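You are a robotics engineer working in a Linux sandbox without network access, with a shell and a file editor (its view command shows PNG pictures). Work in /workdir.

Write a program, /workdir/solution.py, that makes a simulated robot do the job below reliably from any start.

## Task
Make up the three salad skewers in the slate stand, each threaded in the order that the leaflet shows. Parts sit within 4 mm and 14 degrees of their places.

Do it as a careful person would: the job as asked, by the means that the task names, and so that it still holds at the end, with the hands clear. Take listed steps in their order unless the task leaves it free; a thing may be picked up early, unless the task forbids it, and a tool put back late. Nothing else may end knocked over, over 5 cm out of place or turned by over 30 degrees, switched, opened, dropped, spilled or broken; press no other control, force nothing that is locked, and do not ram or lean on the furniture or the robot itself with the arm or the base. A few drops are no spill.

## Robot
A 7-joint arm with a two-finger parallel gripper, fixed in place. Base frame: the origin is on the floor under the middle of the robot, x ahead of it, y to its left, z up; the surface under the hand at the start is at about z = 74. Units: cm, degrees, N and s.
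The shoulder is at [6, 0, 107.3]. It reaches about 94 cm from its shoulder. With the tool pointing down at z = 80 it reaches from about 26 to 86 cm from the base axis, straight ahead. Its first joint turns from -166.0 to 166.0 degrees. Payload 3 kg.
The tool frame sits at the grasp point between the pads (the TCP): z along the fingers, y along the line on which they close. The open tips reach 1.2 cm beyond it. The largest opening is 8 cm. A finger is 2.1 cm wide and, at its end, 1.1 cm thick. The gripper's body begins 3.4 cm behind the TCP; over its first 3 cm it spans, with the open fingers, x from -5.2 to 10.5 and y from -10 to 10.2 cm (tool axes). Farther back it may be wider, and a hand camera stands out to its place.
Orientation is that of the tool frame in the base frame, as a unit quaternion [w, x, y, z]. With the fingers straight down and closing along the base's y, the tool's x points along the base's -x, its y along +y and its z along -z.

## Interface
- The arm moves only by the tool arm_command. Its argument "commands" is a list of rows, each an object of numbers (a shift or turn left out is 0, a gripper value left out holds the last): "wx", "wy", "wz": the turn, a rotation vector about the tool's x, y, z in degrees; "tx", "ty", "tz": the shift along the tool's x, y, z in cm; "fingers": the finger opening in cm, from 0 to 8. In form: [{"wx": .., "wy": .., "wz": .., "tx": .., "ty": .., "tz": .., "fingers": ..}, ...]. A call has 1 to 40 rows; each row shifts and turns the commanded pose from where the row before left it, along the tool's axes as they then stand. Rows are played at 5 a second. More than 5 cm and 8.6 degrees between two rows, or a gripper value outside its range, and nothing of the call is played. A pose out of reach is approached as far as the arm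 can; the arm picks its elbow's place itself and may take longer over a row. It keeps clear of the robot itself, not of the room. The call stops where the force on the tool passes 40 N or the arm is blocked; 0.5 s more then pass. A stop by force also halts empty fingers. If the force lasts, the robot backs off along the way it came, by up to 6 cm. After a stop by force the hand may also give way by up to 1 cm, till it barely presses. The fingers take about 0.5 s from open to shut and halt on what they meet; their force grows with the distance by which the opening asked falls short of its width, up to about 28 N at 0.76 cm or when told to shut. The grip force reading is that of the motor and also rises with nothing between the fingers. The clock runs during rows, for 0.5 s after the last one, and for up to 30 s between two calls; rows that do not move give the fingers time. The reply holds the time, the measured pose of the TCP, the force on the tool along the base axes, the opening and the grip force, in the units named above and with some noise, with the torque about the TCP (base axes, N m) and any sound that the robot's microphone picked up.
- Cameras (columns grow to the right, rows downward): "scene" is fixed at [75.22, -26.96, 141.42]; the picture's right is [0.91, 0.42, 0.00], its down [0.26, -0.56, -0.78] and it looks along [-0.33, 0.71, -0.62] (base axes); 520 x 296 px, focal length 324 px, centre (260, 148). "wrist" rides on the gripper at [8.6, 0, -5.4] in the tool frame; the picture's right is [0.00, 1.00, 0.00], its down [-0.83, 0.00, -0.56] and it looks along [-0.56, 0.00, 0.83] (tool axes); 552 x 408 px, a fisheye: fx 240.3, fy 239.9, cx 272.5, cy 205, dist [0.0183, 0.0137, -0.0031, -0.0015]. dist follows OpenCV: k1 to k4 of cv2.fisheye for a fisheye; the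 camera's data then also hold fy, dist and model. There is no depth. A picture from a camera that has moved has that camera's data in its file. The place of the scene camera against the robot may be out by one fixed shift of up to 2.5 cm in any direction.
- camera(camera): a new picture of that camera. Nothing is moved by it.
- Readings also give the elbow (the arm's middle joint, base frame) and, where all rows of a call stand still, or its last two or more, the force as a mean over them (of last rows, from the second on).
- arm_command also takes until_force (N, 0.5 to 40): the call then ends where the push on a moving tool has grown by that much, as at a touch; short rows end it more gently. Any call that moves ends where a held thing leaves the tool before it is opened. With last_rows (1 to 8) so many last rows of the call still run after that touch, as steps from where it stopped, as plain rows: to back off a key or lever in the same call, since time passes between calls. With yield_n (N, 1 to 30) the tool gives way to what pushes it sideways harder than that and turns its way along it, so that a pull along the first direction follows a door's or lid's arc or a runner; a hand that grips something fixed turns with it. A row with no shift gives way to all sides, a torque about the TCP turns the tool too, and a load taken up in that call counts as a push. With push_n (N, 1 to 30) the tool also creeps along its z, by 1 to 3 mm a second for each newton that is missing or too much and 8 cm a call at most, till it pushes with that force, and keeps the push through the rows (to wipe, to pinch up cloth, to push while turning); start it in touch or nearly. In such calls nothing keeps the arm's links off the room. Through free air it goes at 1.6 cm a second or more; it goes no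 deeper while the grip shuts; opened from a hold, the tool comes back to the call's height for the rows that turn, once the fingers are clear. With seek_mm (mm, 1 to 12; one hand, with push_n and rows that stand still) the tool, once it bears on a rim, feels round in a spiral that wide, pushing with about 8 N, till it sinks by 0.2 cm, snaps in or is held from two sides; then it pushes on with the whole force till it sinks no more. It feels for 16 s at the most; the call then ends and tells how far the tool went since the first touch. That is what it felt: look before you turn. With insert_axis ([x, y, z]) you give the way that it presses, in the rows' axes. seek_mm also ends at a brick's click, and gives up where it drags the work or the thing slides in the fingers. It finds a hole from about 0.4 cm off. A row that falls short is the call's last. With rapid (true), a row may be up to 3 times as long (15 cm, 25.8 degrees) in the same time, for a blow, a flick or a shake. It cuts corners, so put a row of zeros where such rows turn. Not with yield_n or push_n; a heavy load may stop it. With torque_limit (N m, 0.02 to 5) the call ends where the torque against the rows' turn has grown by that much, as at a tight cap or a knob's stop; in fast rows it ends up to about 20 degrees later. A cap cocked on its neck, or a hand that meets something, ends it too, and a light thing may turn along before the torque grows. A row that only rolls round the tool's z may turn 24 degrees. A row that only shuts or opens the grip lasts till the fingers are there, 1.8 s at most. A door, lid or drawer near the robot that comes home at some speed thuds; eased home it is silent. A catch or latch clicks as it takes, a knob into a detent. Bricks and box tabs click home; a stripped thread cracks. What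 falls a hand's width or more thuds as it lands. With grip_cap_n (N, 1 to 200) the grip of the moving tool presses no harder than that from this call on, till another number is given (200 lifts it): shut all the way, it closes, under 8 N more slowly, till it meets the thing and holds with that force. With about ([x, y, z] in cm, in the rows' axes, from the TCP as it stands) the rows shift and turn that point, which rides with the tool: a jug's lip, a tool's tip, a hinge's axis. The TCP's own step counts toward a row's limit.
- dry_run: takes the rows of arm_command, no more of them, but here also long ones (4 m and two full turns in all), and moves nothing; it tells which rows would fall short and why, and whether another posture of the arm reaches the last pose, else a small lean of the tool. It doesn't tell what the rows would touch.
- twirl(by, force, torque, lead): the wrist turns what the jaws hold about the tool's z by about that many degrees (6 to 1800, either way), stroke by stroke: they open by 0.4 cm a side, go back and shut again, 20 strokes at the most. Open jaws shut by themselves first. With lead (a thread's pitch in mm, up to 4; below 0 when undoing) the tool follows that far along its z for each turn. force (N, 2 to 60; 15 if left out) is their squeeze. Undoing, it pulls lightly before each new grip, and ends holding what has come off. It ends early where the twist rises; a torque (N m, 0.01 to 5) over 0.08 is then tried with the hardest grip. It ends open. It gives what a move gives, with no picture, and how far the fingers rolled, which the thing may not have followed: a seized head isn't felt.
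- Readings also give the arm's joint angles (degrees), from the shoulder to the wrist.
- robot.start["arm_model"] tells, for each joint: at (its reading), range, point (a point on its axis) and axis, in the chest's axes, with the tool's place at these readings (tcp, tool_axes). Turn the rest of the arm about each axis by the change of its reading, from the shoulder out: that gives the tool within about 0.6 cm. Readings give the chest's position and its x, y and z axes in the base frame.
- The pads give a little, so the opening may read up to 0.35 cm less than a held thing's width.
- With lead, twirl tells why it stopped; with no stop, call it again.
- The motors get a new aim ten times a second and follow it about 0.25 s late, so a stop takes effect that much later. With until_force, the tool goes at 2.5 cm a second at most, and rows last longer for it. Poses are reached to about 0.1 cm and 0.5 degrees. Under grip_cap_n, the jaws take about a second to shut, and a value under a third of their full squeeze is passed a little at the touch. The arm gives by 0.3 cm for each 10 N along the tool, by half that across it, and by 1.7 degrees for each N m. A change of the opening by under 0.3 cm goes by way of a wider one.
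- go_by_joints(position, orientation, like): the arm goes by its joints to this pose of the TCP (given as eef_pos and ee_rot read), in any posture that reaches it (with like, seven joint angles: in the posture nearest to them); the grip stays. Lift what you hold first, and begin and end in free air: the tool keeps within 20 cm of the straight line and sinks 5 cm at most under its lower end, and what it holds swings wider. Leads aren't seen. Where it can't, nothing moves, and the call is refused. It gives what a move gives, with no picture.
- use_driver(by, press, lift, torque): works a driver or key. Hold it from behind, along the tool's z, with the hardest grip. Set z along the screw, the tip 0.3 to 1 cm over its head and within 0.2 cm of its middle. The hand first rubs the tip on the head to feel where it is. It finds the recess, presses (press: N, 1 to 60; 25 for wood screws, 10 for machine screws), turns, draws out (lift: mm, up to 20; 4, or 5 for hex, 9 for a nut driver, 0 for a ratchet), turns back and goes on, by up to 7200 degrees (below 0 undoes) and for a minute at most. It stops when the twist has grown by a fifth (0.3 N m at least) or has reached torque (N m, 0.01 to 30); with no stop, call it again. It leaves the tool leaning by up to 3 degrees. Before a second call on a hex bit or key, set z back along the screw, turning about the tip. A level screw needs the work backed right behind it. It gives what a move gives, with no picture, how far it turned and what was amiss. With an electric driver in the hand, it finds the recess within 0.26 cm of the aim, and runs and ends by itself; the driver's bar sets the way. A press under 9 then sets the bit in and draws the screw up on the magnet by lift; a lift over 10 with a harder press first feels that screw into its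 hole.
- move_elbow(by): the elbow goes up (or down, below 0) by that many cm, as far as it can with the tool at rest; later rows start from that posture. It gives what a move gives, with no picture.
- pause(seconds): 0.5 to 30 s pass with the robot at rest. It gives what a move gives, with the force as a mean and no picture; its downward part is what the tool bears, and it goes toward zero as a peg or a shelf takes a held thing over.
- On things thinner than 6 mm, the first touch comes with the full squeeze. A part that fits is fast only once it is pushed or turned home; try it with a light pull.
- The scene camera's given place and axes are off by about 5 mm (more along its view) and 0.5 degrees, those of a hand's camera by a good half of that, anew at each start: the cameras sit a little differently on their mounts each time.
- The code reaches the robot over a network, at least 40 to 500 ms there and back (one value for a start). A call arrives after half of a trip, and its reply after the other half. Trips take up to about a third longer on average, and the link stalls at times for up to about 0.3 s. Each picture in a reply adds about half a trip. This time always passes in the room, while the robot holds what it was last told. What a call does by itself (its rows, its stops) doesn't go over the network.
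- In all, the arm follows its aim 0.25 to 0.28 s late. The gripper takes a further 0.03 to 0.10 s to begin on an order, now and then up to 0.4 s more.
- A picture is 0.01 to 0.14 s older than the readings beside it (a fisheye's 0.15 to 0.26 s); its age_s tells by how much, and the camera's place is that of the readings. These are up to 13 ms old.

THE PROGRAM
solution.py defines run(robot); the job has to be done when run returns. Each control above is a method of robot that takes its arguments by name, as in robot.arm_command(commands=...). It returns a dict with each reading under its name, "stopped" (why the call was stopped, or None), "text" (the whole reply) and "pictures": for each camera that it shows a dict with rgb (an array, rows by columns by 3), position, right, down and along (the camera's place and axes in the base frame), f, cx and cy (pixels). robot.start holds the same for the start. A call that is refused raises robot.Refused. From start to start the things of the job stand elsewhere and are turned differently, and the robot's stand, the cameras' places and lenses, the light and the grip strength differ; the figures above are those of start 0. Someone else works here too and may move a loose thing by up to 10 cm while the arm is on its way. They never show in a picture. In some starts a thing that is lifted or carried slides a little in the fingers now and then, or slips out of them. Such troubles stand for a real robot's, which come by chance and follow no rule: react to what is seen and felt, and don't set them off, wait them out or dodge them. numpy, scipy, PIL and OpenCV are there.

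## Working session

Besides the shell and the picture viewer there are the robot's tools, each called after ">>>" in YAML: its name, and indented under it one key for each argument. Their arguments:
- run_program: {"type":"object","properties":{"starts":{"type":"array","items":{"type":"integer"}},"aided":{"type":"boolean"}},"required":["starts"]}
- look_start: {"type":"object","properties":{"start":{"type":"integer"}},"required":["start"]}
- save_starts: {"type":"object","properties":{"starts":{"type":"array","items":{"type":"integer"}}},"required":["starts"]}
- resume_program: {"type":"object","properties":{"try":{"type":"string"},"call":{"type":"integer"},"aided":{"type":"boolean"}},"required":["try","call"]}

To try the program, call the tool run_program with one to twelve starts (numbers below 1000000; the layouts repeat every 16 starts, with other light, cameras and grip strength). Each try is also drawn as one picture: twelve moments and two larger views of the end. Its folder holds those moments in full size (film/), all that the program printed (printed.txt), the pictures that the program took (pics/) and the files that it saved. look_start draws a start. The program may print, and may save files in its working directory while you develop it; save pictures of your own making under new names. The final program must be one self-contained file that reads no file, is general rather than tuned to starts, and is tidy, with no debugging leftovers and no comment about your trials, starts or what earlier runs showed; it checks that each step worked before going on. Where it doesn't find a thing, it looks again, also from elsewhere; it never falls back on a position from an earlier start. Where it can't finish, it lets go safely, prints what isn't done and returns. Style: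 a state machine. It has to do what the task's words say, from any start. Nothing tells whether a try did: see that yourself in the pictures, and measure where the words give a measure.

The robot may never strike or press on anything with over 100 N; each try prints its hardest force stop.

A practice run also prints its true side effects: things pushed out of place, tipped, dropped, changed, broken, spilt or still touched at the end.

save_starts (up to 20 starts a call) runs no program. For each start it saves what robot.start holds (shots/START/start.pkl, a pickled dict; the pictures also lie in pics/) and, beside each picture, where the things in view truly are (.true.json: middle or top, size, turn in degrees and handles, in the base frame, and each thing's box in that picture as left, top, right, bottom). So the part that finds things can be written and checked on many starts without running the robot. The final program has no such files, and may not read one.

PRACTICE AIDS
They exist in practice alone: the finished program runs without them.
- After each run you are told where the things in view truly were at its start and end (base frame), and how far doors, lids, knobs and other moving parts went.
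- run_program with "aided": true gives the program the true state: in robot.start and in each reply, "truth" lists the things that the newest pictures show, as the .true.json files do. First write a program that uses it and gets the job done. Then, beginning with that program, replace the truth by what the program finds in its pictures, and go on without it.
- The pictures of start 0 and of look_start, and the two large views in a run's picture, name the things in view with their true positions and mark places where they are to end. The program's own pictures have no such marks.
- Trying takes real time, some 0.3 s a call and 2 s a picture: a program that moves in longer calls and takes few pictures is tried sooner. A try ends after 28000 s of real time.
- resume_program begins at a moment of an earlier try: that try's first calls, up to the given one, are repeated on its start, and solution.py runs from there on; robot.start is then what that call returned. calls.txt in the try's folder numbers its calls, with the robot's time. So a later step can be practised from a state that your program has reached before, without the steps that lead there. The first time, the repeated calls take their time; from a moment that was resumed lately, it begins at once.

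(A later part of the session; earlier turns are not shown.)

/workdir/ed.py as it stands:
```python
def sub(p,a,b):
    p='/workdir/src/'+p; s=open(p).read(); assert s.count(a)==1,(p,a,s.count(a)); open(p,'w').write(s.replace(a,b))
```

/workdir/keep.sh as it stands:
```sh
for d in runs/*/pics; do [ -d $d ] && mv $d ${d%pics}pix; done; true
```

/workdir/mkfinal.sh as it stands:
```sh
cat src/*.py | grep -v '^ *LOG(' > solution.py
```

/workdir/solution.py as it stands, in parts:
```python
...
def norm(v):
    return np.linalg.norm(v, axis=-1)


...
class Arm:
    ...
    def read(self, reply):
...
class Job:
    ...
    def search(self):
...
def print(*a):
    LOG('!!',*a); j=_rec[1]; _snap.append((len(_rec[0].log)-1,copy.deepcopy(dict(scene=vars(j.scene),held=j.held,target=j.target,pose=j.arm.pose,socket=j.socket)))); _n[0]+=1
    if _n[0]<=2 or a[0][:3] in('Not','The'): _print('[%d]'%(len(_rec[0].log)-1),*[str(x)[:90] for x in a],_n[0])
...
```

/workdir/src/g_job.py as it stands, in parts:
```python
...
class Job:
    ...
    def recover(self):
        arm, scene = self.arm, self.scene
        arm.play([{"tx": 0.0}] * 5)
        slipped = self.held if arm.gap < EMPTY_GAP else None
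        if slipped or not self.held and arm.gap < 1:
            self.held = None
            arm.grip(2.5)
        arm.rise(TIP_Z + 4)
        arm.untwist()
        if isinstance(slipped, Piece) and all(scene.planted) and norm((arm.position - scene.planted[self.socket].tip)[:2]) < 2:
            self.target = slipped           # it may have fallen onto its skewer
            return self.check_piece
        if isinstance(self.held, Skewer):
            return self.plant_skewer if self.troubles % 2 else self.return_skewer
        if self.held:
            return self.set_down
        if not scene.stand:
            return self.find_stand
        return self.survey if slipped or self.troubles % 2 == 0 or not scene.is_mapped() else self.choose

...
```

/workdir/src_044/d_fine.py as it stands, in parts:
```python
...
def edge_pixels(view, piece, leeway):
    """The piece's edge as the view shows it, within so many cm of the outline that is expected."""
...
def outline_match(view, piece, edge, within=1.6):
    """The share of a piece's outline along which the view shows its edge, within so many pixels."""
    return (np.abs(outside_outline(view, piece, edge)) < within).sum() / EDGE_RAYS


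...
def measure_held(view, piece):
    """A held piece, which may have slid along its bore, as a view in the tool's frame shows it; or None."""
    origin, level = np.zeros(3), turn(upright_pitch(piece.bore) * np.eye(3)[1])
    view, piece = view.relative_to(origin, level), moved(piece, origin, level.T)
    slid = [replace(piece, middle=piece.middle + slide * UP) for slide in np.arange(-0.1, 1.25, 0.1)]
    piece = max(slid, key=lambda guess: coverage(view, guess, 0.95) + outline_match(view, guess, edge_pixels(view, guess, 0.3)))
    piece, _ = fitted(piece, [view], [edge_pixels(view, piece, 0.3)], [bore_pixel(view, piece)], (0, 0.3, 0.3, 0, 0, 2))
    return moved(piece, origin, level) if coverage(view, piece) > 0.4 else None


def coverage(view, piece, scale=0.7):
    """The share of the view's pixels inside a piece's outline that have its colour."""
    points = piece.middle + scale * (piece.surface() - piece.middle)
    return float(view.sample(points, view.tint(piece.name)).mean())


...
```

```bash
cd /workdir && sh mkfinal.sh && python3 - <<'E'
import ast,re
src=open('solution.py').read()
t=ast.parse(src)
print(len(src.splitlines()),'lines; max width',max(map(len,src.splitlines())))
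print('LOG' in src, re.findall(r'open\(|pickle|truth|\.json|np\.load|imread|imwrite',src))
# unused names
names=[n.id for n in ast.walk(t) if isinstance(n,ast.Name) and isinstance(n.ctx,ast.Load)]+[n.attr for n in ast.walk(t) if isinstance(n,ast.Attribute) and isinstance(n.ctx,ast.Load)]
import collections
c=collections.Counter(names)
for n in ast.walk(t):
    if isinstance(n,(ast.FunctionDef,ast.ClassDef)) and c[n.name]==0: print('unused def',n.name)
    if isinstance(n,(ast.Import,ast.ImportFrom)):
        for a in n.names:
            if c[(a.asname or a.name)]==0: print('unused import',a.name)
for n in t.body:
    if isinstance(n,ast.Assign):
        for x in ast.walk(n):
            if isinstance(x,ast.Name) and isinstance(x.ctx,ast.Store) and c[x.id]==0: print('unused const',x.id)
# unused locals
for f in ast.walk(t):
    if isinstance(f,ast.FunctionDef):
        st={n.id for n in ast.walk(f) if isinstance(n,ast.Name) and isinstance(n.ctx,ast.Store)}|{a.arg for a in f.args.args}
        ld={n.id for n in ast.walk(f) if isinstance(n,ast.Name) and isinstance(n.ctx,ast.Load)}
        for u in st-ld-{'_','self'}: print('unused local',f.name,u)
for i,l in enumerate(src.splitlines(),1):
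    if len(l)>125: print(i,len(l))
print([ (i,l.strip()) for i,l in enumerate(src.splitlines(),1) if re.search(r'(?i)trial|earlier|start \d|batch|debug|todo|practice',l)])
E
ls runs
```

```text
1878 lines; max width 128
False []
unused def __init__
unused def __init__
unused def __init__
unused def __init__
733 128
1847 127
[]
002_start1
003_start0
004_start0
005_start0
006_start0
007_start0
008_start0
009_start0
009_start1
009_start2
009_start3
010_start10
010_start11
010_start12
010_start13
010_start14
010_start15
010_start4
010_start5
010_start6
010_start7
010_start8
010_start9
011_start16
012_start10
012_start14
012_start15
012_start2
012_start3
012_start5
012_start8
013_start0
014_start1
014_start10
014_start11
014_start14
014_start15
014_start2
014_start3
014_start4
014_start5
014_start7
014_start8
014_start9
015_start17
015_start19
015_start20
015_start22
015_start23
015_start24
015_start25
015_start26
015_start27
015_start28
015_start29
015_start31
016_start23
017_start20
019_start32
019_start33
019_start34
019_start35
019_start36
019_start37
019_start39
019_start42
019_start43
019_start45
019_start46
019_start47
020_start0
021_start0
022_start2
023_start2
024_start48
024_start49
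024_start50
024_start53
024_start54
024_start56
024_start57
024_start60
024_start61
024_start62
025_start100
025_start101
025_start102
025_start104
025_start105
025_start106
025_start107
025_start108
025_start111
025_start112
025_start113
025_start115
033_start101
033_start104
033_start111
033_start114
033_start225
033_start235
033_start239
033_start270
033_start273
033_start294
033_start295
033_start316
034_start100
034_start104
034_start111
034_start114
034_start115
034_start225
034_start235
034_start239
034_start270
034_start273
034_start294
034_start316
035_start235
035_start400
035_start401
035_start402
035_start403
035_start404
035_start405
035_start406
035_start407
035_start408
035_start409
035_start410
038_start405
039_start405
039_start411
039_start412
039_start413
039_start414
039_start415
039_start416
039_start417
040_start405
040_start430
040_start431
040_start432
040_start433
040_start434
040_start435
040_start436
040_start438
040_start439
040_start440
040_start444
041_start453
041_start457
041_start458
041_start459
041_start461
041_start463
041_start466
041_start467
041_start468
041_start470
041_start471
041_start478
042_start481
042_start482
042_start483
042_start485
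042_start487
042_start491
043_start481
043_start482
043_start484
043_start487
043_start490
043_start491
043_start494
043_start495
044_start500
044_start501
044_start502
044_start503
044_start504
044_start505
044_start506
044_start507
044_start508
044_start509
044_start510
044_start511
```

```bash
cd /workdir && python3 - <<'E'
from ed import sub
sub('d_fine.py','''    piece = max(slid, key=lambda guess: coverage(view, guess, 0.95) + outline_match(view, guess, edge_pixels(view, guess, 0.3)))
''','''    piece = max(slid, key=lambda guess: coverage(view, guess, 0.95)
                + outline_match(view, guess, edge_pixels(view, guess, 0.3)))
''')
sub('g_job.py','''        if isinstance(slipped, Piece) and all(scene.planted) and norm((arm.position - scene.planted[self.socket].tip)[:2]) < 2:
''','''        over_rod = all(scene.planted) and norm((arm.position - scene.planted[self.socket].tip)[:2]) < 2
        if isinstance(slipped, Piece) and over_rod:
''')
E
sh mkfinal.sh && python3 -c "
import solution; print('ok')" && rm -rf src_045 && cp -r src src_045 && cp solution.py final_045.py; md5sum solution.py
```

```text
ok
1e47de06cbbb91168527339f23faea97  solution.py
```

>>> run_program:
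  starts: [512,513,514,515,516,517,518,519,520,521,522,523]

```text
start 512: the program ran to its end; ended at 1191 s after 697 calls; force stops 0; side effects: none; picture: runs/045_start512/film.png
truly, at the start (base frame, cm): steel skewer middle [12.4, 61.1, 82.5], turned 69.0 degrees; steel skewer middle [14.0, 65.3, 82.5], turned 69.0 degrees; steel skewer middle [15.6, 69.5, 82.5], turned 69.0 degrees; cucumber chunk middle [55.6, 50.1, 75.9], turned -80.0 degrees; cheese cube middle [79.0, 36.8, 75.0], turned 164.0 degrees; cherry tomato middle [54.7, 39.3, 76.3], turned -171.0 degrees; carrot chunk middle [50.8, 14.7, 74.6], turned -68.0 degrees; black olive middle [49.4, 41.1, 76.2], turned -125.0 degrees; carrot chunk middle [63.3, 12.8, 74.6], turned -3.0 degrees; cherry tomato middle [45.6, 34.4, 76.3], turned -79.0 degrees; cucumber chunk middle [72.0, 48.1, 74.7], turned 110.0 degrees; black olive middle [42.9, 24.3, 75.0], turned 155.0 degrees; cheese cube middle [41.9, 54.2, 75.0], turned 12.0 degrees; cheese cube middle [55.9, 18.4, 76.2], turned -35.0 degrees; black olive middle [55.9, 27.8, 76.2], turned 175.0 degrees; carrot chunk middle [39.3, 28.4, 75.2], turned -42.0 degrees
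truly, at the end (base frame, cm): steel skewer middle [26.2, 58.7, 82.5], turned 135.0 degrees; cucumber chunk middle [26.1, 58.7, 79.7], turned -169.0 degrees; cheese cube middle [26.1, 58.6, 81.4], turned 45.0 degrees; cherry tomato middle [26.1, 58.6, 83.5], turned 99.0 degrees; carrot chunk middle [31.8, 53.0, 79.6], turned -31.0 degrees; black olive middle [37.4, 47.3, 82.0], turned 158.0 degrees; carrot chunk middle [37.4, 47.3, 83.7], turned 87.0 degrees; cherry tomato middle [37.4, 47.4, 86.9], turned 12.0 degrees; cucumber chunk middle [37.4, 47.4, 85.1], turned -56.0 degrees; black olive middle [26.2, 58.6, 87.0], turned -10.0 degrees; cheese cube middle [31.8, 53.1, 87.1], turned 46.0 degrees; cheese cube middle [37.4, 47.3, 80.0], turned 45.0 degrees; black olive middle [31.8, 53.0, 85.0], turned -106.0 degrees; carrot chunk middle [26.1, 58.6, 85.3], turned -67.0 degrees; cucumber chunk middle [31.8, 52.9, 83.3], turned 170.0 degrees; cherry tomato middle [31.8, 52.9, 81.4], turned -146.0 degrees
The left skewer is made up.
The middle skewer is made up.
The right skewer is made up.

start 513: the program ran to its end; ended at 984 s after 566 calls; force stops 0; side effects: none; picture: runs/045_start513/film.png
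truly, at the start (base frame, cm): steel skewer middle [1.0, 75.4, 82.5], turned 64.0 degrees; steel skewer middle [2.9, 79.5, 82.5], turned 64.0 degrees; steel skewer middle [4.9, 83.5, 82.5], turned 64.0 degrees; cucumber chunk middle [33.2, 63.7, 74.7], turned 146.0 degrees; cheese cube middle [28.7, 38.7, 75.0], turned 171.0 degrees; cherry tomato middle [50.3, 40.0, 76.3], turned 110.0 degrees; carrot chunk middle [33.5, 75.4, 74.6], turned -33.0 degrees; black olive middle [41.1, 27.6, 75.0], turned -70.0 degrees; carrot chunk middle [43.5, 40.9, 75.8], turned 8.0 degrees; cherry tomato middle [40.0, 56.3, 76.3], turned -42.0 degrees; cucumber chunk middle [35.6, 42.0, 75.9], turned 125.0 degrees; black olive middle [61.1, 38.6, 76.2], turned 155.0 degrees; cheese cube middle [64.0, 51.3, 75.0], turned 92.0 degrees; cheese cube middle [57.5, 48.7, 76.2], turned -30.0 degrees; black olive middle [49.0, 58.1, 76.2], turned 115.0 degrees; carrot chunk middle [61.9, 46.7, 75.8], turned 177.0 degrees
truly, at the end (base frame, cm): steel skewer middle [15.5, 69.3, 82.5], turned -45.0 degrees; cucumber chunk middle [26.8, 58.0, 85.1], turned 62.0 degrees; cheese cube middle [26.9, 57.9, 80.0], turned 136.0 degrees; cherry tomato middle [26.9, 58.0, 86.9], turned -158.0 degrees; black olive middle [15.5, 69.3, 87.0], turned -69.0 degrees; carrot chunk middle [21.2, 63.6, 79.6], turned 98.0 degrees; cherry tomato middle [15.6, 69.4, 83.5], turned -161.0 degrees; cucumber chunk middle [15.6, 69.3, 79.7], turned 34.0 degrees; black olive middle [21.2, 63.6, 85.0], turned -113.0 degrees; cheese cube middle [21.2, 63.7, 87.1], turned -45.0 degrees; cheese cube middle [15.5, 69.3, 81.4], turned 45.0 degrees; carrot chunk middle [15.6, 69.3, 85.3], turned -153.0 degrees;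 cucumber chunk middle [21.2, 63.7, 83.3], turned -164.0 degrees; cherry tomato middle [21.1, 63.6, 81.4], turned 3.0 degrees; slate stand middle [21.2, 63.6, 75.7], turned -45.0 degrees; white garnish board middle [47.7, 43.5, 74.6], turned -45.0 degrees
The left skewer is made up.
The middle skewer is made up.
The right skewer is made up.

start 514: the program ran to its end; ended at 960 s after 626 calls; force stops 0; side effects: none; picture: runs/045_start514/film.png
truly, at the start (base frame, cm): steel skewer middle [9.5, 71.8, 82.5], turned 11.0 degrees; steel skewer middle [13.9, 72.6, 82.5], turned 11.0 degrees; steel skewer middle [18.3, 73.5, 82.5], turned 11.0 degrees; cucumber chunk middle [54.9, 16.1, 75.9], turned 70.0 degrees; cheese cube middle [45.5, 53.5, 75.0], turned -128.0 degrees; cherry tomato middle [75.1, 35.8, 75.1], turned -163.0 degrees; carrot chunk middle [23.3, 67.8, 74.6], turned -1.0 degrees; black olive middle [14.7, 48.5, 75.0], turned 75.0 degrees; carrot chunk middle [50.9, 44.4, 75.8], turned -163.0 degrees; cherry tomato middle [37.3, 55.6, 75.1], turned 167.0 degrees; cucumber chunk middle [35.3, 33.2, 75.9], turned -160.0 degrees; black olive middle [60.2, 44.8, 76.2], turned -57.0 degrees; cheese cube middle [65.1, 33.1, 76.2], turned -140.0 degrees; cheese cube middle [43.2, 49.3, 75.0], turned 172.0 degrees; black olive middle [25.7, 32.5, 75.0], turned 118.0 degrees; carrot chunk middle [38.2, 23.4, 75.3], turned 126.0 degrees
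truly, at the end (base frame, cm): steel skewer middle [19.1, 58.7, 82.5], turned 135.0 degrees; cucumber chunk middle [19.1, 58.7, 79.7], turned -23.0 degrees; cheese cube middle [24.8, 53.0, 87.1], turned 135.0 degrees; cherry tomato middle [30.3, 47.3, 86.9], turned -71.0 degrees; carrot chunk middle [19.2, 58.7, 85.3], turned -58.0 degrees; cucumber chunk middle [30.4, 47.3, 85.1], turned 129.0 degrees; black olive middle [19.1, 58.7, 87.0], turned -160.0 degrees; cheese cube middle [30.4, 47.3, 80.0], turned 135.0 degrees; cheese cube middle [19.1, 58.7, 81.4], turned 135.0 degrees; black olive middle [24.7, 53.0, 85.0], turned 113.0 degrees; carrot chunk middle [24.7, 53.0, 79.6], turned 22.0 degrees; cucumber chunk middle [24.8, 52.9, 83.3], turned 23.0 degrees; cherry tomato middle [19.1, 58.7, 83.5], turned -81.0 degrees; slate stand middle [24.7, 53.0, 75.7], turned -45.0 degrees; white garnish board middle [51.3, 32.9, 74.6], turned -45.0 degrees; skewer leaflet middle [50.6, 78.4, 87.3], turned -55.0 degrees
The left skewer is made up.
The middle skewer is made up.
The right skewer is made up.

start 515: the program ran to its end; ended at 1031 s after 637 calls; force stops 0; side effects: none; picture: runs/045_start515/film.png
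truly, at the start (base frame, cm): steel skewer middle [4.9, 76.8, 82.5], turned 42.0 degrees; steel skewer middle [8.3, 79.8, 82.5], turned 42.0 degrees; steel skewer middle [11.6, 82.8, 82.5], turned 42.0 degrees; cucumber chunk middle [65.1, 33.0, 75.9], turned 44.0 degrees; cheese cube middle [55.7, 48.9, 76.2], turned 134.0 degrees; cherry tomato middle [21.3, 53.0, 75.1], turned -166.0 degrees; carrot chunk middle [66.1, 62.5, 74.6], turned 115.0 degrees; black olive middle [41.4, 24.3, 75.0], turned 68.0 degrees; carrot chunk middle [53.4, 37.0, 75.8], turned 56.0 degrees; cherry tomato middle [40.7, 48.2, 76.3], turned -61.0 degrees; cucumber chunk middle [35.7, 42.8, 75.9], turned -146.0 degrees; black olive middle [37.1, 29.8, 75.0], turned -109.0 degrees; cheese cube middle [69.9, 34.3, 75.0], turned 98.0 degrees; cheese cube middle [49.2, 48.1, 76.2], turned -93.0 degrees; black olive middle [45.3, 32.2, 76.2], turned -177.0 degrees; carrot chunk middle [24.9, 46.4, 74.6], turned 104.0 degrees
truly, at the end (base frame, cm): steel skewer middle [19.1, 65.8, 82.5], turned -45.0 degrees; cucumber chunk middle [30.3, 54.5, 85.1], turned 112.0 degrees; cheese cube middle [19.0, 65.7, 81.4], turned 45.0 degrees; cherry tomato middle [30.3, 54.4, 86.9], turned -74.0 degrees; carrot chunk middle [19.1, 65.7, 85.3], turned 168.0 degrees; black olive middle [19.1, 65.7, 87.0], turned -97.0 degrees; cherry tomato middle [24.6, 60.1, 81.4], turned -136.0 degrees; cucumber chunk middle [24.7, 60.0, 83.3], turned 125.0 degrees; black olive middle [24.7, 60.0, 85.0], turned 85.0 degrees; cheese cube middle [24.7, 60.0, 87.1], turned -45.0 degrees; cheese cube middle [30.3, 54.4, 80.0], turned 135.0 degrees; carrot chunk middle [24.7, 60.1, 79.6], turned 95.0 degrees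; cucumber chunk middle [19.1, 65.7, 79.7], turned 51.0 degrees; cherry tomato middle [19.1, 65.7, 83.5], turned -14.0 degrees; slate stand middle [24.7, 60.1, 75.7], turned -45.0 degrees; white garnish board middle [51.3, 40.0, 74.6], turned -45.0 degrees
The left skewer is made up.
The middle skewer is made up.
The right skewer is made up.

start 516: the program ran to its end; ended at 1038 s after 676 calls; force stops 0; side effects: none; picture: runs/045_start516/film.png
truly, at the start (base frame, cm): steel skewer middle [-2.0, 71.3, 82.5], turned 77.0 degrees; steel skewer middle [-1.0, 75.7, 82.5], turned 77.0 degrees; steel skewer middle [0.1, 80.1, 82.5], turned 77.0 degrees; cucumber chunk middle [26.5, 54.9, 74.7], turned 20.0 degrees; cheese cube middle [24.3, 61.2, 75.0], turned -30.0 degrees; cherry tomato middle [23.9, 28.4, 75.2], turned 140.0 degrees; carrot chunk middle [45.5, 20.9, 75.8], turned 37.0 degrees; black olive middle [28.7, 60.1, 75.0], turned -140.0 degrees; carrot chunk middle [67.8, 46.2, 74.6], turned -83.0 degrees; cherry tomato middle [65.5, 28.7, 75.1], turned -127.0 degrees; cucumber chunk middle [36.1, 61.4, 74.7], turned -57.0 degrees; black olive middle [34.2, 50.4, 76.2], turned 152.0 degrees; cheese cube middle [48.7, 52.5, 75.0], turned 86.0 degrees; cheese cube middle [32.5, 20.9, 75.0], turned 2.0 degrees; black olive middle [36.3, 30.8, 76.2], turned -105.0 degrees; carrot chunk middle [33.8, 34.1, 75.8], turned 144.0 degrees
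truly, at the end (base frame, cm): steel skewer middle [8.5, 62.2, 82.5], turned 135.0 degrees; cucumber chunk middle [19.8, 50.9, 85.1], turned 114.0 degrees; cheese cube middle [8.4, 62.2, 81.4], turned -45.0 degrees; cherry tomato middle [19.9, 51.0, 86.9], turned -112.0 degrees; carrot chunk middle [14.2, 56.5, 79.6], turned -82.0 degrees; black olive middle [8.4, 62.2, 87.0], turned -163.0 degrees; carrot chunk middle [8.4, 62.2, 85.3], turned 26.0 degrees; cherry tomato middle [8.4, 62.2, 83.5], turned -28.0 degrees; cucumber chunk middle [8.4, 62.2, 79.7], turned -92.0 degrees; black olive middle [14.1, 56.6, 85.0], turned 63.0 degrees; cheese cube middle [14.2, 56.6, 87.1], turned 45.0 degrees; cheese cube middle [19.7, 50.9, 80.0], turned -45.0 degrees; cucumber chunk middle [14.2, 56.5, 83.3], turned -114.0 degrees; slate stand middle [14.1, 56.6, 75.7], turned -45.0 degrees; white garnish board middle [40.7, 36.4, 74.6], turned -45.0 degrees; skewer leaflet middle [39.4, 81.1, 87.3], turned -42.0 degrees
The left skewer is made up.
The middle skewer is made up.
The right skewer is made up.

start 517: the program ran to its end; ended at 1031 s after 640 calls; force stops 0; side effects: none; picture: runs/045_start517/film.png
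truly, at the start (base frame, cm): steel skewer middle [1.5, 71.5, 82.5], turned 31.0 degrees; steel skewer middle [5.3, 73.8, 82.5], turned 31.0 degrees; steel skewer middle [9.2, 76.0, 82.5], turned 31.0 degrees; cucumber chunk middle [70.6, 34.5, 74.7], turned 124.0 degrees; cheese cube middle [52.2, 20.2, 76.2], turned 103.0 degrees; cherry tomato middle [68.1, 40.4, 75.1], turned -107.0 degrees; carrot chunk middle [57.3, 27.7, 75.8], turned -88.0 degrees; black olive middle [35.5, 37.9, 76.2], turned -29.0 degrees; carrot chunk middle [45.1, 30.3, 75.8], turned 141.0 degrees; cherry tomato middle [46.1, 54.9, 76.3], turned 13.0 degrees; cucumber chunk middle [64.6, 49.5, 74.7], turned 40.0 degrees; black olive middle [42.8, 16.8, 74.9], turned 132.0 degrees; cheese cube middle [39.0, 20.6, 75.0], turned 53.0 degrees; cheese cube middle [54.4, 47.3, 76.2], turned -129.0 degrees; black olive middle [34.2, 48.1, 75.0], turned 179.0 degrees; carrot chunk middle [63.1, 57.0, 74.6], turned 165.0 degrees
truly, at the end (base frame, cm): steel skewer middle [15.6, 62.2, 82.5], turned 135.0 degrees; cucumber chunk middle [15.5, 62.2, 79.7], turned -146.0 degrees; cheese cube middle [15.6, 62.3, 81.4], turned 135.0 degrees; cherry tomato middle [15.5, 62.3, 83.5], turned -81.0 degrees; carrot chunk middle [21.2, 56.5, 79.6], turned 1.0 degrees; black olive middle [21.1, 56.5, 85.0], turned -118.0 degrees; carrot chunk middle [26.9, 50.9, 83.7], turned -129.0 degrees; cherry tomato middle [26.8, 50.9, 86.9], turned -32.0 degrees; cucumber chunk middle [21.2, 56.5, 83.3], turned 135.0 degrees; black olive middle [27.0, 50.9, 82.0], turned -113.0 degrees; cheese cube middle [26.9, 50.9, 80.0], turned 44.0 degrees; cheese cube middle [21.1, 56.5, 87.1], turned -45.0 degrees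; black olive middle [15.5, 62.3, 87.0], turned 72.0 degrees; carrot chunk middle [15.5, 62.3, 85.3], turned 148.0 degrees; cucumber chunk middle [26.9, 50.9, 85.1], turned 8.0 degrees; cherry tomato middle [21.2, 56.5, 81.4], turned -121.0 degrees
take_piece: the olive has moved
The left skewer is made up.
The middle skewer is made up.
The right skewer is made up.

start 518: the program ran to its end; ended at 1159 s after 612 calls; force stops 0; side effects: none; picture: runs/045_start518/film.png
truly, at the start (base frame, cm): steel skewer middle [2.8, 71.7, 82.5], turned 73.0 degrees; steel skewer middle [4.2, 76.0, 82.5], turned 73.0 degrees; steel skewer middle [5.5, 80.2, 82.5], turned 73.0 degrees; cucumber chunk middle [39.1, 46.1, 75.9], turned 20.0 degrees; cheese cube middle [11.1, 41.1, 75.0], turned -65.0 degrees; cherry tomato middle [28.2, 24.3, 75.1], turned 116.0 degrees; carrot chunk middle [37.7, 30.3, 75.8], turned 167.0 degrees; black olive middle [40.7, 25.1, 76.2], turned 70.0 degrees; carrot chunk middle [16.2, 44.2, 74.6], turned -158.0 degrees; cherry tomato middle [27.9, 68.9, 75.1], turned 25.0 degrees; cucumber chunk middle [57.9, 41.9, 74.7], turned 135.0 degrees; black olive middle [34.6, 57.8, 75.0], turned 109.0 degrees; cheese cube middle [34.7, 36.7, 76.2], turned 116.0 degrees; cheese cube middle [36.7, 53.0, 76.2], turned -67.0 degrees; black olive middle [39.9, 35.5, 76.2], turned -26.0 degrees; carrot chunk middle [28.0, 41.6, 75.8], turned -52.0 degrees
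truly, at the end (base frame, cm): steel skewer middle [8.5, 62.2, 82.5], turned -45.0 degrees; cucumber chunk middle [8.5, 62.2, 79.7], turned -70.0 degrees; cheese cube middle [8.4, 62.2, 81.4], turned -44.0 degrees; cherry tomato middle [14.1, 56.6, 81.4], turned 106.0 degrees; carrot chunk middle [19.9, 51.0, 83.7], turned 104.0 degrees; black olive middle [19.9, 50.9, 82.0], turned -66.0 degrees; carrot chunk middle [8.4, 62.2, 85.3], turned 114.0 degrees; cherry tomato middle [19.8, 50.9, 86.9], turned 16.0 degrees; cucumber chunk middle [14.2, 56.6, 83.3], turned -40.0 degrees; black olive middle [8.5, 62.2, 87.0], turned 60.0 degrees; cheese cube middle [19.9, 50.9, 80.0], turned 45.0 degrees; cheese cube middle [14.1, 56.5, 87.1], turned -135.0 degrees; black olive middle [14.2, 56.6, 85.0], turned -112.0 degrees; carrot chunk middle [14.1, 56.5, 79.6], turned -112.0 degrees; cucumber chunk middle [19.8, 51.0, 85.1], turned 166.0 degrees; cherry tomato middle [8.5, 62.3, 83.5], turned 178.0 degrees
The left skewer is made up.
The middle skewer is made up.
The right skewer is made up.

start 519: the program ran to its end; ended at 973 s after 591 calls; force stops 0; side effects: none; picture: runs/045_start519/film.png
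truly, at the start (base frame, cm): steel skewer middle [44.9, 59.2, 82.5], turned 16.0 degrees; steel skewer middle [49.2, 60.5, 82.5], turned 16.0 degrees; steel skewer middle [53.5, 61.7, 82.5], turned 16.0 degrees; cucumber chunk middle [61.7, 8.9, 75.9], turned 167.0 degrees; cheese cube middle [54.8, 32.3, 75.0], turned 61.0 degrees; cherry tomato middle [34.8, 26.7, 75.1], turned -65.0 degrees; carrot chunk middle [43.2, -17.2, 75.8], turned 130.0 degrees; black olive middle [57.8, -11.4, 76.2], turned 32.0 degrees; carrot chunk middle [36.2, -16.5, 75.8], turned 51.0 degrees; cherry tomato middle [38.8, -6.9, 76.3], turned 18.0 degrees; cucumber chunk middle [67.2, -12.8, 74.7], turned 78.0 degrees; black olive middle [46.1, -10.9, 76.2], turned -100.0 degrees; cheese cube middle [34.2, 22.1, 75.0], turned -164.0 degrees; cheese cube middle [50.0, -7.1, 76.2], turned 115.0 degrees; black olive middle [53.5, -14.2, 76.2], turned -73.0 degrees; carrot chunk middle [57.9, 16.6, 74.6], turned -113.0 degrees
truly, at the end (base frame, cm): steel skewer middle [45.0, 43.0, 82.5], turned 90.0 degrees; cucumber chunk middle [45.0, 42.9, 79.7], turned 78.0 degrees; cheese cube middle [45.0, 35.0, 87.1], turned -90.0 degrees; cherry tomato middle [45.1, 27.0, 86.9], turned -74.0 degrees; carrot chunk middle [45.0, 35.0, 79.6], turned 0.0 degrees; black olive middle [45.0, 35.0, 85.0], turned -59.0 degrees; carrot chunk middle [45.0, 43.0, 85.3], turned 41.0 degrees; cherry tomato middle [45.0, 43.0, 83.5], turned -147.0 degrees; cucumber chunk middle [44.9, 35.0, 83.3], turned 149.0 degrees; black olive middle [45.0, 43.0, 87.0], turned 112.0 degrees; cheese cube middle [45.0, 27.0, 80.0], turned 89.0 degrees; cheese cube middle [45.0, 43.0, 81.4], turned 2.0 degrees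; black olive middle [44.9, 27.0, 82.0], turned -158.0 degrees; cucumber chunk middle [45.0, 27.0, 85.1], turned 157.0 degrees; cherry tomato middle [45.0, 35.1, 81.4], turned 113.0 degrees; slate stand middle [45.0, 35.0, 75.7], turned -90.0 degrees
The left skewer is made up.
The middle skewer is made up.
The right skewer is made up.

start 520: the program ran to its end; ended at 1168 s after 758 calls; force stops 0; side effects: none; picture: runs/045_start520/film.png
truly, at the start (base frame, cm): steel skewer middle [10.2, 59.0, 82.5], turned 38.0 degrees; steel skewer middle [13.7, 61.8, 82.5], turned 38.0 degrees; steel skewer middle [17.2, 64.5, 82.5], turned 38.0 degrees; cucumber chunk middle [44.2, 53.0, 74.7], turned 99.0 degrees; cheese cube middle [53.2, 11.6, 76.2], turned 128.0 degrees; cherry tomato middle [38.0, 38.7, 75.3], turned -18.0 degrees; carrot chunk middle [52.4, 31.7, 75.8], turned 149.0 degrees; black olive middle [36.8, 50.6, 75.0], turned 107.0 degrees; carrot chunk middle [57.0, 20.1, 75.8], turned 154.0 degrees; cherry tomato middle [54.7, 47.2, 76.3], turned -40.0 degrees; cucumber chunk middle [78.6, 33.8, 74.7], turned -67.0 degrees; black olive middle [65.4, 12.2, 74.9], turned 43.0 degrees; cheese cube middle [35.2, 25.0, 75.0], turned 140.0 degrees; cheese cube middle [46.1, 14.3, 75.0], turned 99.0 degrees; black olive middle [67.1, 27.6, 76.2], turned 93.0 degrees; carrot chunk middle [55.4, 39.4, 75.8], turned 128.0 degrees
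truly, at the end (base frame, cm): steel skewer middle [22.6, 55.1, 82.5], turned 135.0 degrees; cucumber chunk middle [22.6, 55.2, 79.7], turned 49.0 degrees; cheese cube middle [22.6, 55.1, 81.4], turned 45.0 degrees; cherry tomato middle [34.0, 43.9, 86.9], turned 68.0 degrees; carrot chunk middle [22.6, 55.2, 85.3], turned -120.0 degrees; black olive middle [22.6, 55.2, 87.0], turned 118.0 degrees; carrot chunk middle [28.3, 49.4, 79.6], turned -114.0 degrees; cherry tomato middle [28.3, 49.5, 81.4], turned -117.0 degrees; cucumber chunk middle [28.4, 49.5, 83.3], turned 153.0 degrees; black olive middle [28.3, 49.5, 85.0], turned 68.0 degrees; cheese cube middle [28.3, 49.5, 87.1], turned 136.0 degrees; cheese cube middle [34.0, 43.9, 80.0], turned -44.0 degrees; black olive middle [34.0, 43.8, 82.0], turned -177.0 degrees; carrot chunk middle [33.9, 43.9, 83.7], turned -142.0 degrees; cucumber chunk middle [33.9, 43.8, 85.1], turned -146.0 degrees; cherry tomato middle [22.7, 55.2, 83.5], turned 63.0 degrees
The left skewer is made up.
The middle skewer is made up.
The right skewer is made up.

start 521: the program ran to its end; ended at 1180 s after 761 calls; force stops 0; side effects: none; picture: runs/045_start521/film.png
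truly, at the start (base frame, cm): steel skewer middle [20.1, 72.0, 82.5], turned 40.0 degrees; steel skewer middle [23.5, 74.9, 82.5], turned 40.0 degrees; steel skewer middle [26.9, 77.8, 82.5], turned 40.0 degrees; cucumber chunk middle [51.0, 20.2, 75.9], turned 32.0 degrees; cheese cube middle [45.2, 50.8, 75.0], turned -145.0 degrees; cherry tomato middle [42.3, 60.1, 75.1], turned -59.0 degrees; carrot chunk middle [63.4, 27.9, 75.8], turned 105.0 degrees; black olive middle [54.9, 15.8, 76.2], turned 127.0 degrees; carrot chunk middle [69.8, 51.0, 74.6], turned 118.0 degrees; cherry tomato middle [57.8, 32.2, 76.3], turned 54.0 degrees; cucumber chunk middle [61.2, 17.7, 75.9], turned 87.0 degrees; black olive middle [54.9, 48.9, 76.2], turned 6.0 degrees; cheese cube middle [44.8, 22.3, 75.0], turned -112.0 degrees; cheese cube middle [80.7, 30.2, 75.0], turned 112.0 degrees; black olive middle [60.7, 46.0, 76.2], turned 171.0 degrees; carrot chunk middle [30.4, 42.1, 74.6], turned -9.0 degrees
truly, at the end (base frame, cm): steel skewer middle [26.2, 58.7, 82.5], turned 135.0 degrees; cucumber chunk middle [26.2, 58.7, 79.7], turned -27.0 degrees; cheese cube middle [26.2, 58.7, 81.4], turned 135.0 degrees; cherry tomato middle [26.1, 58.7, 83.5], turned -23.0 degrees; carrot chunk middle [31.8, 53.0, 79.6], turned 15.0 degrees; black olive middle [26.1, 58.7, 87.0], turned 37.0 degrees; carrot chunk middle [37.5, 47.4, 83.7], turned -54.0 degrees; cherry tomato middle [31.8, 53.1, 81.4], turned -36.0 degrees; cucumber chunk middle [31.8, 53.0, 83.3], turned -14.0 degrees; black olive middle [37.5, 47.3, 82.0], turned -84.0 degrees; cheese cube middle [37.5, 47.4, 80.0], turned -136.0 degrees; cheese cube middle [31.8, 53.0, 87.1], turned -45.0 degrees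; black olive middle [31.8, 53.0, 85.0], turned 82.0 degrees; carrot chunk middle [26.2, 58.6, 85.3], turned -115.0 degrees; cucumber chunk middle [37.5, 47.3, 85.1], turned -56.0 degrees; cherry tomato middle [37.5, 47.4, 86.9], turned 23.0 degrees
take_piece: the fingers met something beside the cheese
The left skewer is made up.
The middle skewer is made up.
The right skewer is made up.

start 522: the program ran to its end; ended at 1158 s after 713 calls; force stops 0; side effects: none; picture: runs/045_start522/film.png
truly, at the start (base frame, cm): steel skewer middle [12.6, 69.0, 82.5], turned 73.0 degrees; steel skewer middle [14.0, 73.3, 82.5], turned 73.0 degrees; steel skewer middle [15.3, 77.6, 82.5], turned 73.0 degrees; cucumber chunk middle [31.6, 65.4, 74.7], turned -131.0 degrees; cheese cube middle [33.9, 39.5, 75.0], turned -29.0 degrees; cherry tomato middle [44.9, 54.8, 75.1], turned 118.0 degrees; carrot chunk middle [54.9, 25.3, 75.8], turned -112.0 degrees; black olive middle [52.3, 54.2, 74.9], turned 33.0 degrees; carrot chunk middle [22.2, 51.1, 74.6], turned 101.0 degrees; cherry tomato middle [55.9, 48.9, 76.3], turned 121.0 degrees; cucumber chunk middle [36.3, 60.8, 74.7], turned 116.0 degrees; black olive middle [60.1, 19.3, 76.2], turned 37.0 degrees; cheese cube middle [71.4, 38.0, 76.2], turned 119.0 degrees; cheese cube middle [72.9, 33.6, 76.2], turned 162.0 degrees; black olive middle [50.4, 23.0, 76.2], turned -60.0 degrees; carrot chunk middle [38.0, 35.6, 75.8], turned -111.0 degrees
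truly, at the end (base frame, cm): steel skewer middle [22.6, 62.2, 82.5], turned -45.0 degrees; cucumber chunk middle [28.3, 56.6, 83.3], turned 134.0 degrees; cheese cube middle [34.0, 50.9, 80.0], turned -135.0 degrees; cherry tomato middle [28.2, 56.5, 81.4], turned 173.0 degrees; carrot chunk middle [28.3, 56.6, 79.6], turned 126.0 degrees; black olive middle [22.6, 62.2, 87.0], turned 23.0 degrees; carrot chunk middle [22.7, 62.2, 85.3], turned -168.0 degrees; cherry tomato middle [34.0, 51.0, 86.9], turned -150.0 degrees; cucumber chunk middle [33.9, 50.9, 85.1], turned -154.0 degrees; black olive middle [28.3, 56.6, 85.0], turned -54.0 degrees; cheese cube middle [28.3, 56.6, 87.1], turned 45.0 degrees; cheese cube middle [22.6, 62.2, 81.4], turned 135.0 degrees; black olive middle [33.9, 50.9, 82.0], turned -152.0 degrees; cucumber chunk middle [22.7, 62.1, 79.7], turned 32.0 degrees; cherry tomato middle [22.6, 62.2, 83.5], turned 15.0 degrees; slate stand middle [28.3, 56.6, 75.7], turned -45.0 degrees
The left skewer is made up.
The middle skewer is made up.
The right skewer is made up.

start 523: the program ran to its end; ended at 928 s after 602 calls; force stops 0; side effects: none; picture: runs/045_start523/film.png
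truly, at the start (base frame, cm): steel skewer middle [11.9, 69.3, 82.5], turned 79.0 degrees; steel skewer middle [12.7, 73.7, 82.5], turned 79.0 degrees; steel skewer middle [13.6, 78.1, 82.5], turned 79.0 degrees; cucumber chunk middle [43.9, 58.3, 74.7], turned -47.0 degrees; cheese cube middle [53.7, 52.3, 76.2], turned -137.0 degrees; cherry tomato middle [68.1, 20.3, 75.2], turned -85.0 degrees; carrot chunk middle [67.7, 30.1, 75.8], turned 178.0 degrees; black olive middle [55.0, 32.1, 76.2], turned 140.0 degrees; carrot chunk middle [59.5, 16.0, 74.6], turned 33.0 degrees; cherry tomato middle [50.4, 59.6, 75.1], turned 156.0 degrees; cucumber chunk middle [62.8, 43.0, 75.9], turned -136.0 degrees; black olive middle [78.3, 44.0, 75.0], turned -132.0 degrees; cheese cube middle [51.1, 48.4, 76.2], turned 50.0 degrees; cheese cube middle [60.3, 27.1, 76.2], turned -2.0 degrees; black olive middle [75.0, 33.7, 75.0], turned -116.0 degrees; carrot chunk middle [60.2, 54.4, 75.8], turned -40.0 degrees
truly, at the end (base frame, cm): steel skewer middle [26.2, 65.8, 82.5], turned 135.0 degrees; cucumber chunk middle [31.7, 60.1, 83.3], turned 52.0 degrees; cheese cube middle [31.7, 60.1, 87.1], turned 134.0 degrees; cherry tomato middle [37.5, 54.5, 86.9], turned -68.0 degrees; carrot chunk middle [31.8, 60.1, 79.6], turned -92.0 degrees; black olive middle [31.8, 60.1, 85.0], turned -130.0 degrees; carrot chunk middle [26.2, 65.8, 85.3], turned 123.0 degrees; cherry tomato middle [31.7, 60.1, 81.4], turned 115.0 degrees; cucumber chunk middle [26.2, 65.8, 79.7], turned -46.0 degrees; black olive middle [26.3, 65.8, 87.0], turned -109.0 degrees; cheese cube middle [26.2, 65.7, 81.4], turned 45.0 degrees; cheese cube middle [37.5, 54.5, 80.0], turned 45.0 degrees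; black olive middle [37.4, 54.5, 82.0], turned -25.0 degrees; carrot chunk middle [37.5, 54.5, 83.7], turned 50.0 degrees; cucumber chunk middle [37.4, 54.4, 85.1], turned -115.0 degrees; cherry tomato middle [26.2, 65.8, 83.5], turned -70.0 degrees
The left skewer is made up.
The middle skewer is made up.
The right skewer is made up.
```

```bash
cd /workdir && sh keep.sh; ls runs/045_start512 | head; cat runs/045_start521/printed.txt; cat runs/045_start517/printed.txt; grep -n -i "stop" runs/045_start521/calls.txt | head -5; head -5 runs/045_start521/calls.txt
```

```text
calls.txt
film
film.png
pix
printed.txt
solution.py
take_piece: the fingers met something beside the cheese
The left skewer is made up.
The middle skewer is made up.
The right skewer is made up.
take_piece: the olive has moved
The left skewer is made up.
The middle skewer is made up.
The right skewer is made up.
1 0.1 s camera
2 0.4 s camera
3 0.7 s dry_run
4 3.9 s arm_command
5 4.1 s camera
```

View /workdir/runs/045_start513/film.png

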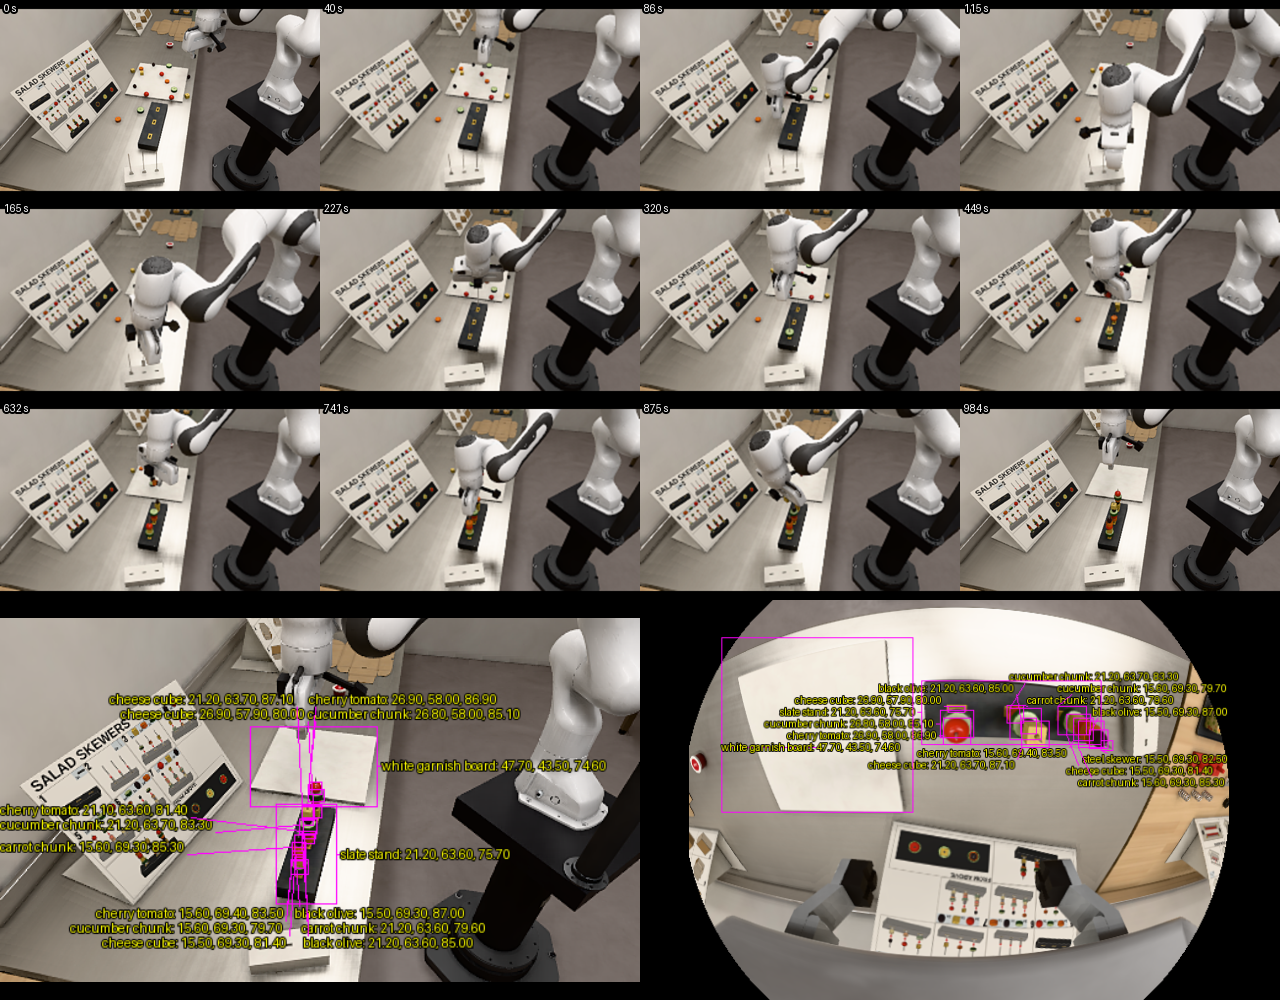

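View /workdir/runs/045_start515/film.png

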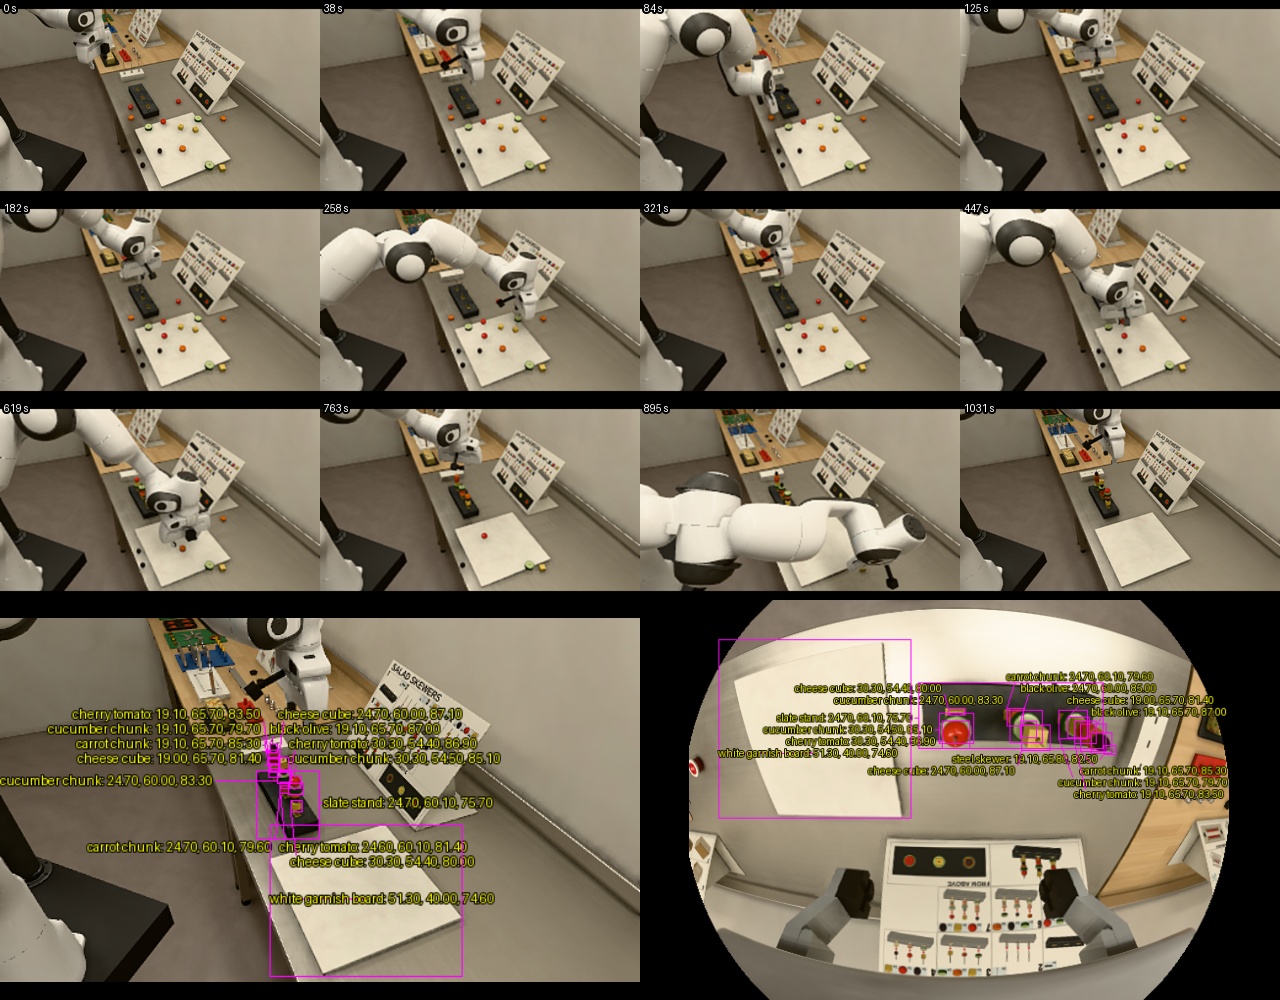

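```bash
cd /workdir && ls runs/045_start513/pix | tail -16; ls runs/045_start513/film; cat t19.py; tail -20 runs/045_start513/calls.txt
```

```text
588_wrist.json
588_wrist.png
591_wrist.json
591_wrist.png
594_wrist.json
594_wrist.png
597_wrist.json
597_wrist.png
600_wrist.json
600_wrist.png
603_wrist.json
603_wrist.png
616_wrist.json
616_wrist.png
619_wrist.json
619_wrist.png
00_0s.png
01_40s.png
02_86s.png
03_115s.png
04_165s.png
05_227s.png
06_320s.png
07_449s.png
08_632s.png
09_741s.png
10_875s.png
11_984s.png
from dev import *
R=Run(sys.argv[1]); F=[]
for a in sys.argv[4:]:
    i,n=map(int,a.split(':')) if ':' in a else (int(a),1)
    F+=[R.pic(i,b) for b in range(n)][::-1]
tile([R.files[k] for k in F],'v/o.png',int(sys.argv[2]),float(sys.argv[3]),F)
547 955.8 s camera
548 956.2 s dry_run
549 959.1 s arm_command
550 959.3 s camera
551 959.8 s dry_run
552 963.3 s arm_command
553 965.8 s arm_command
554 966.7 s arm_command
555 967.6 s arm_command
556 968.5 s arm_command
557 972.3 s arm_command
558 974.2 s arm_command
559 976.1 s arm_command
560 976.4 s dry_run
561 978.9 s arm_command
562 979.0 s camera
563 979.4 s dry_run
564 981.9 s arm_command
565 982.1 s camera
566 984.1 s arm_command
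```

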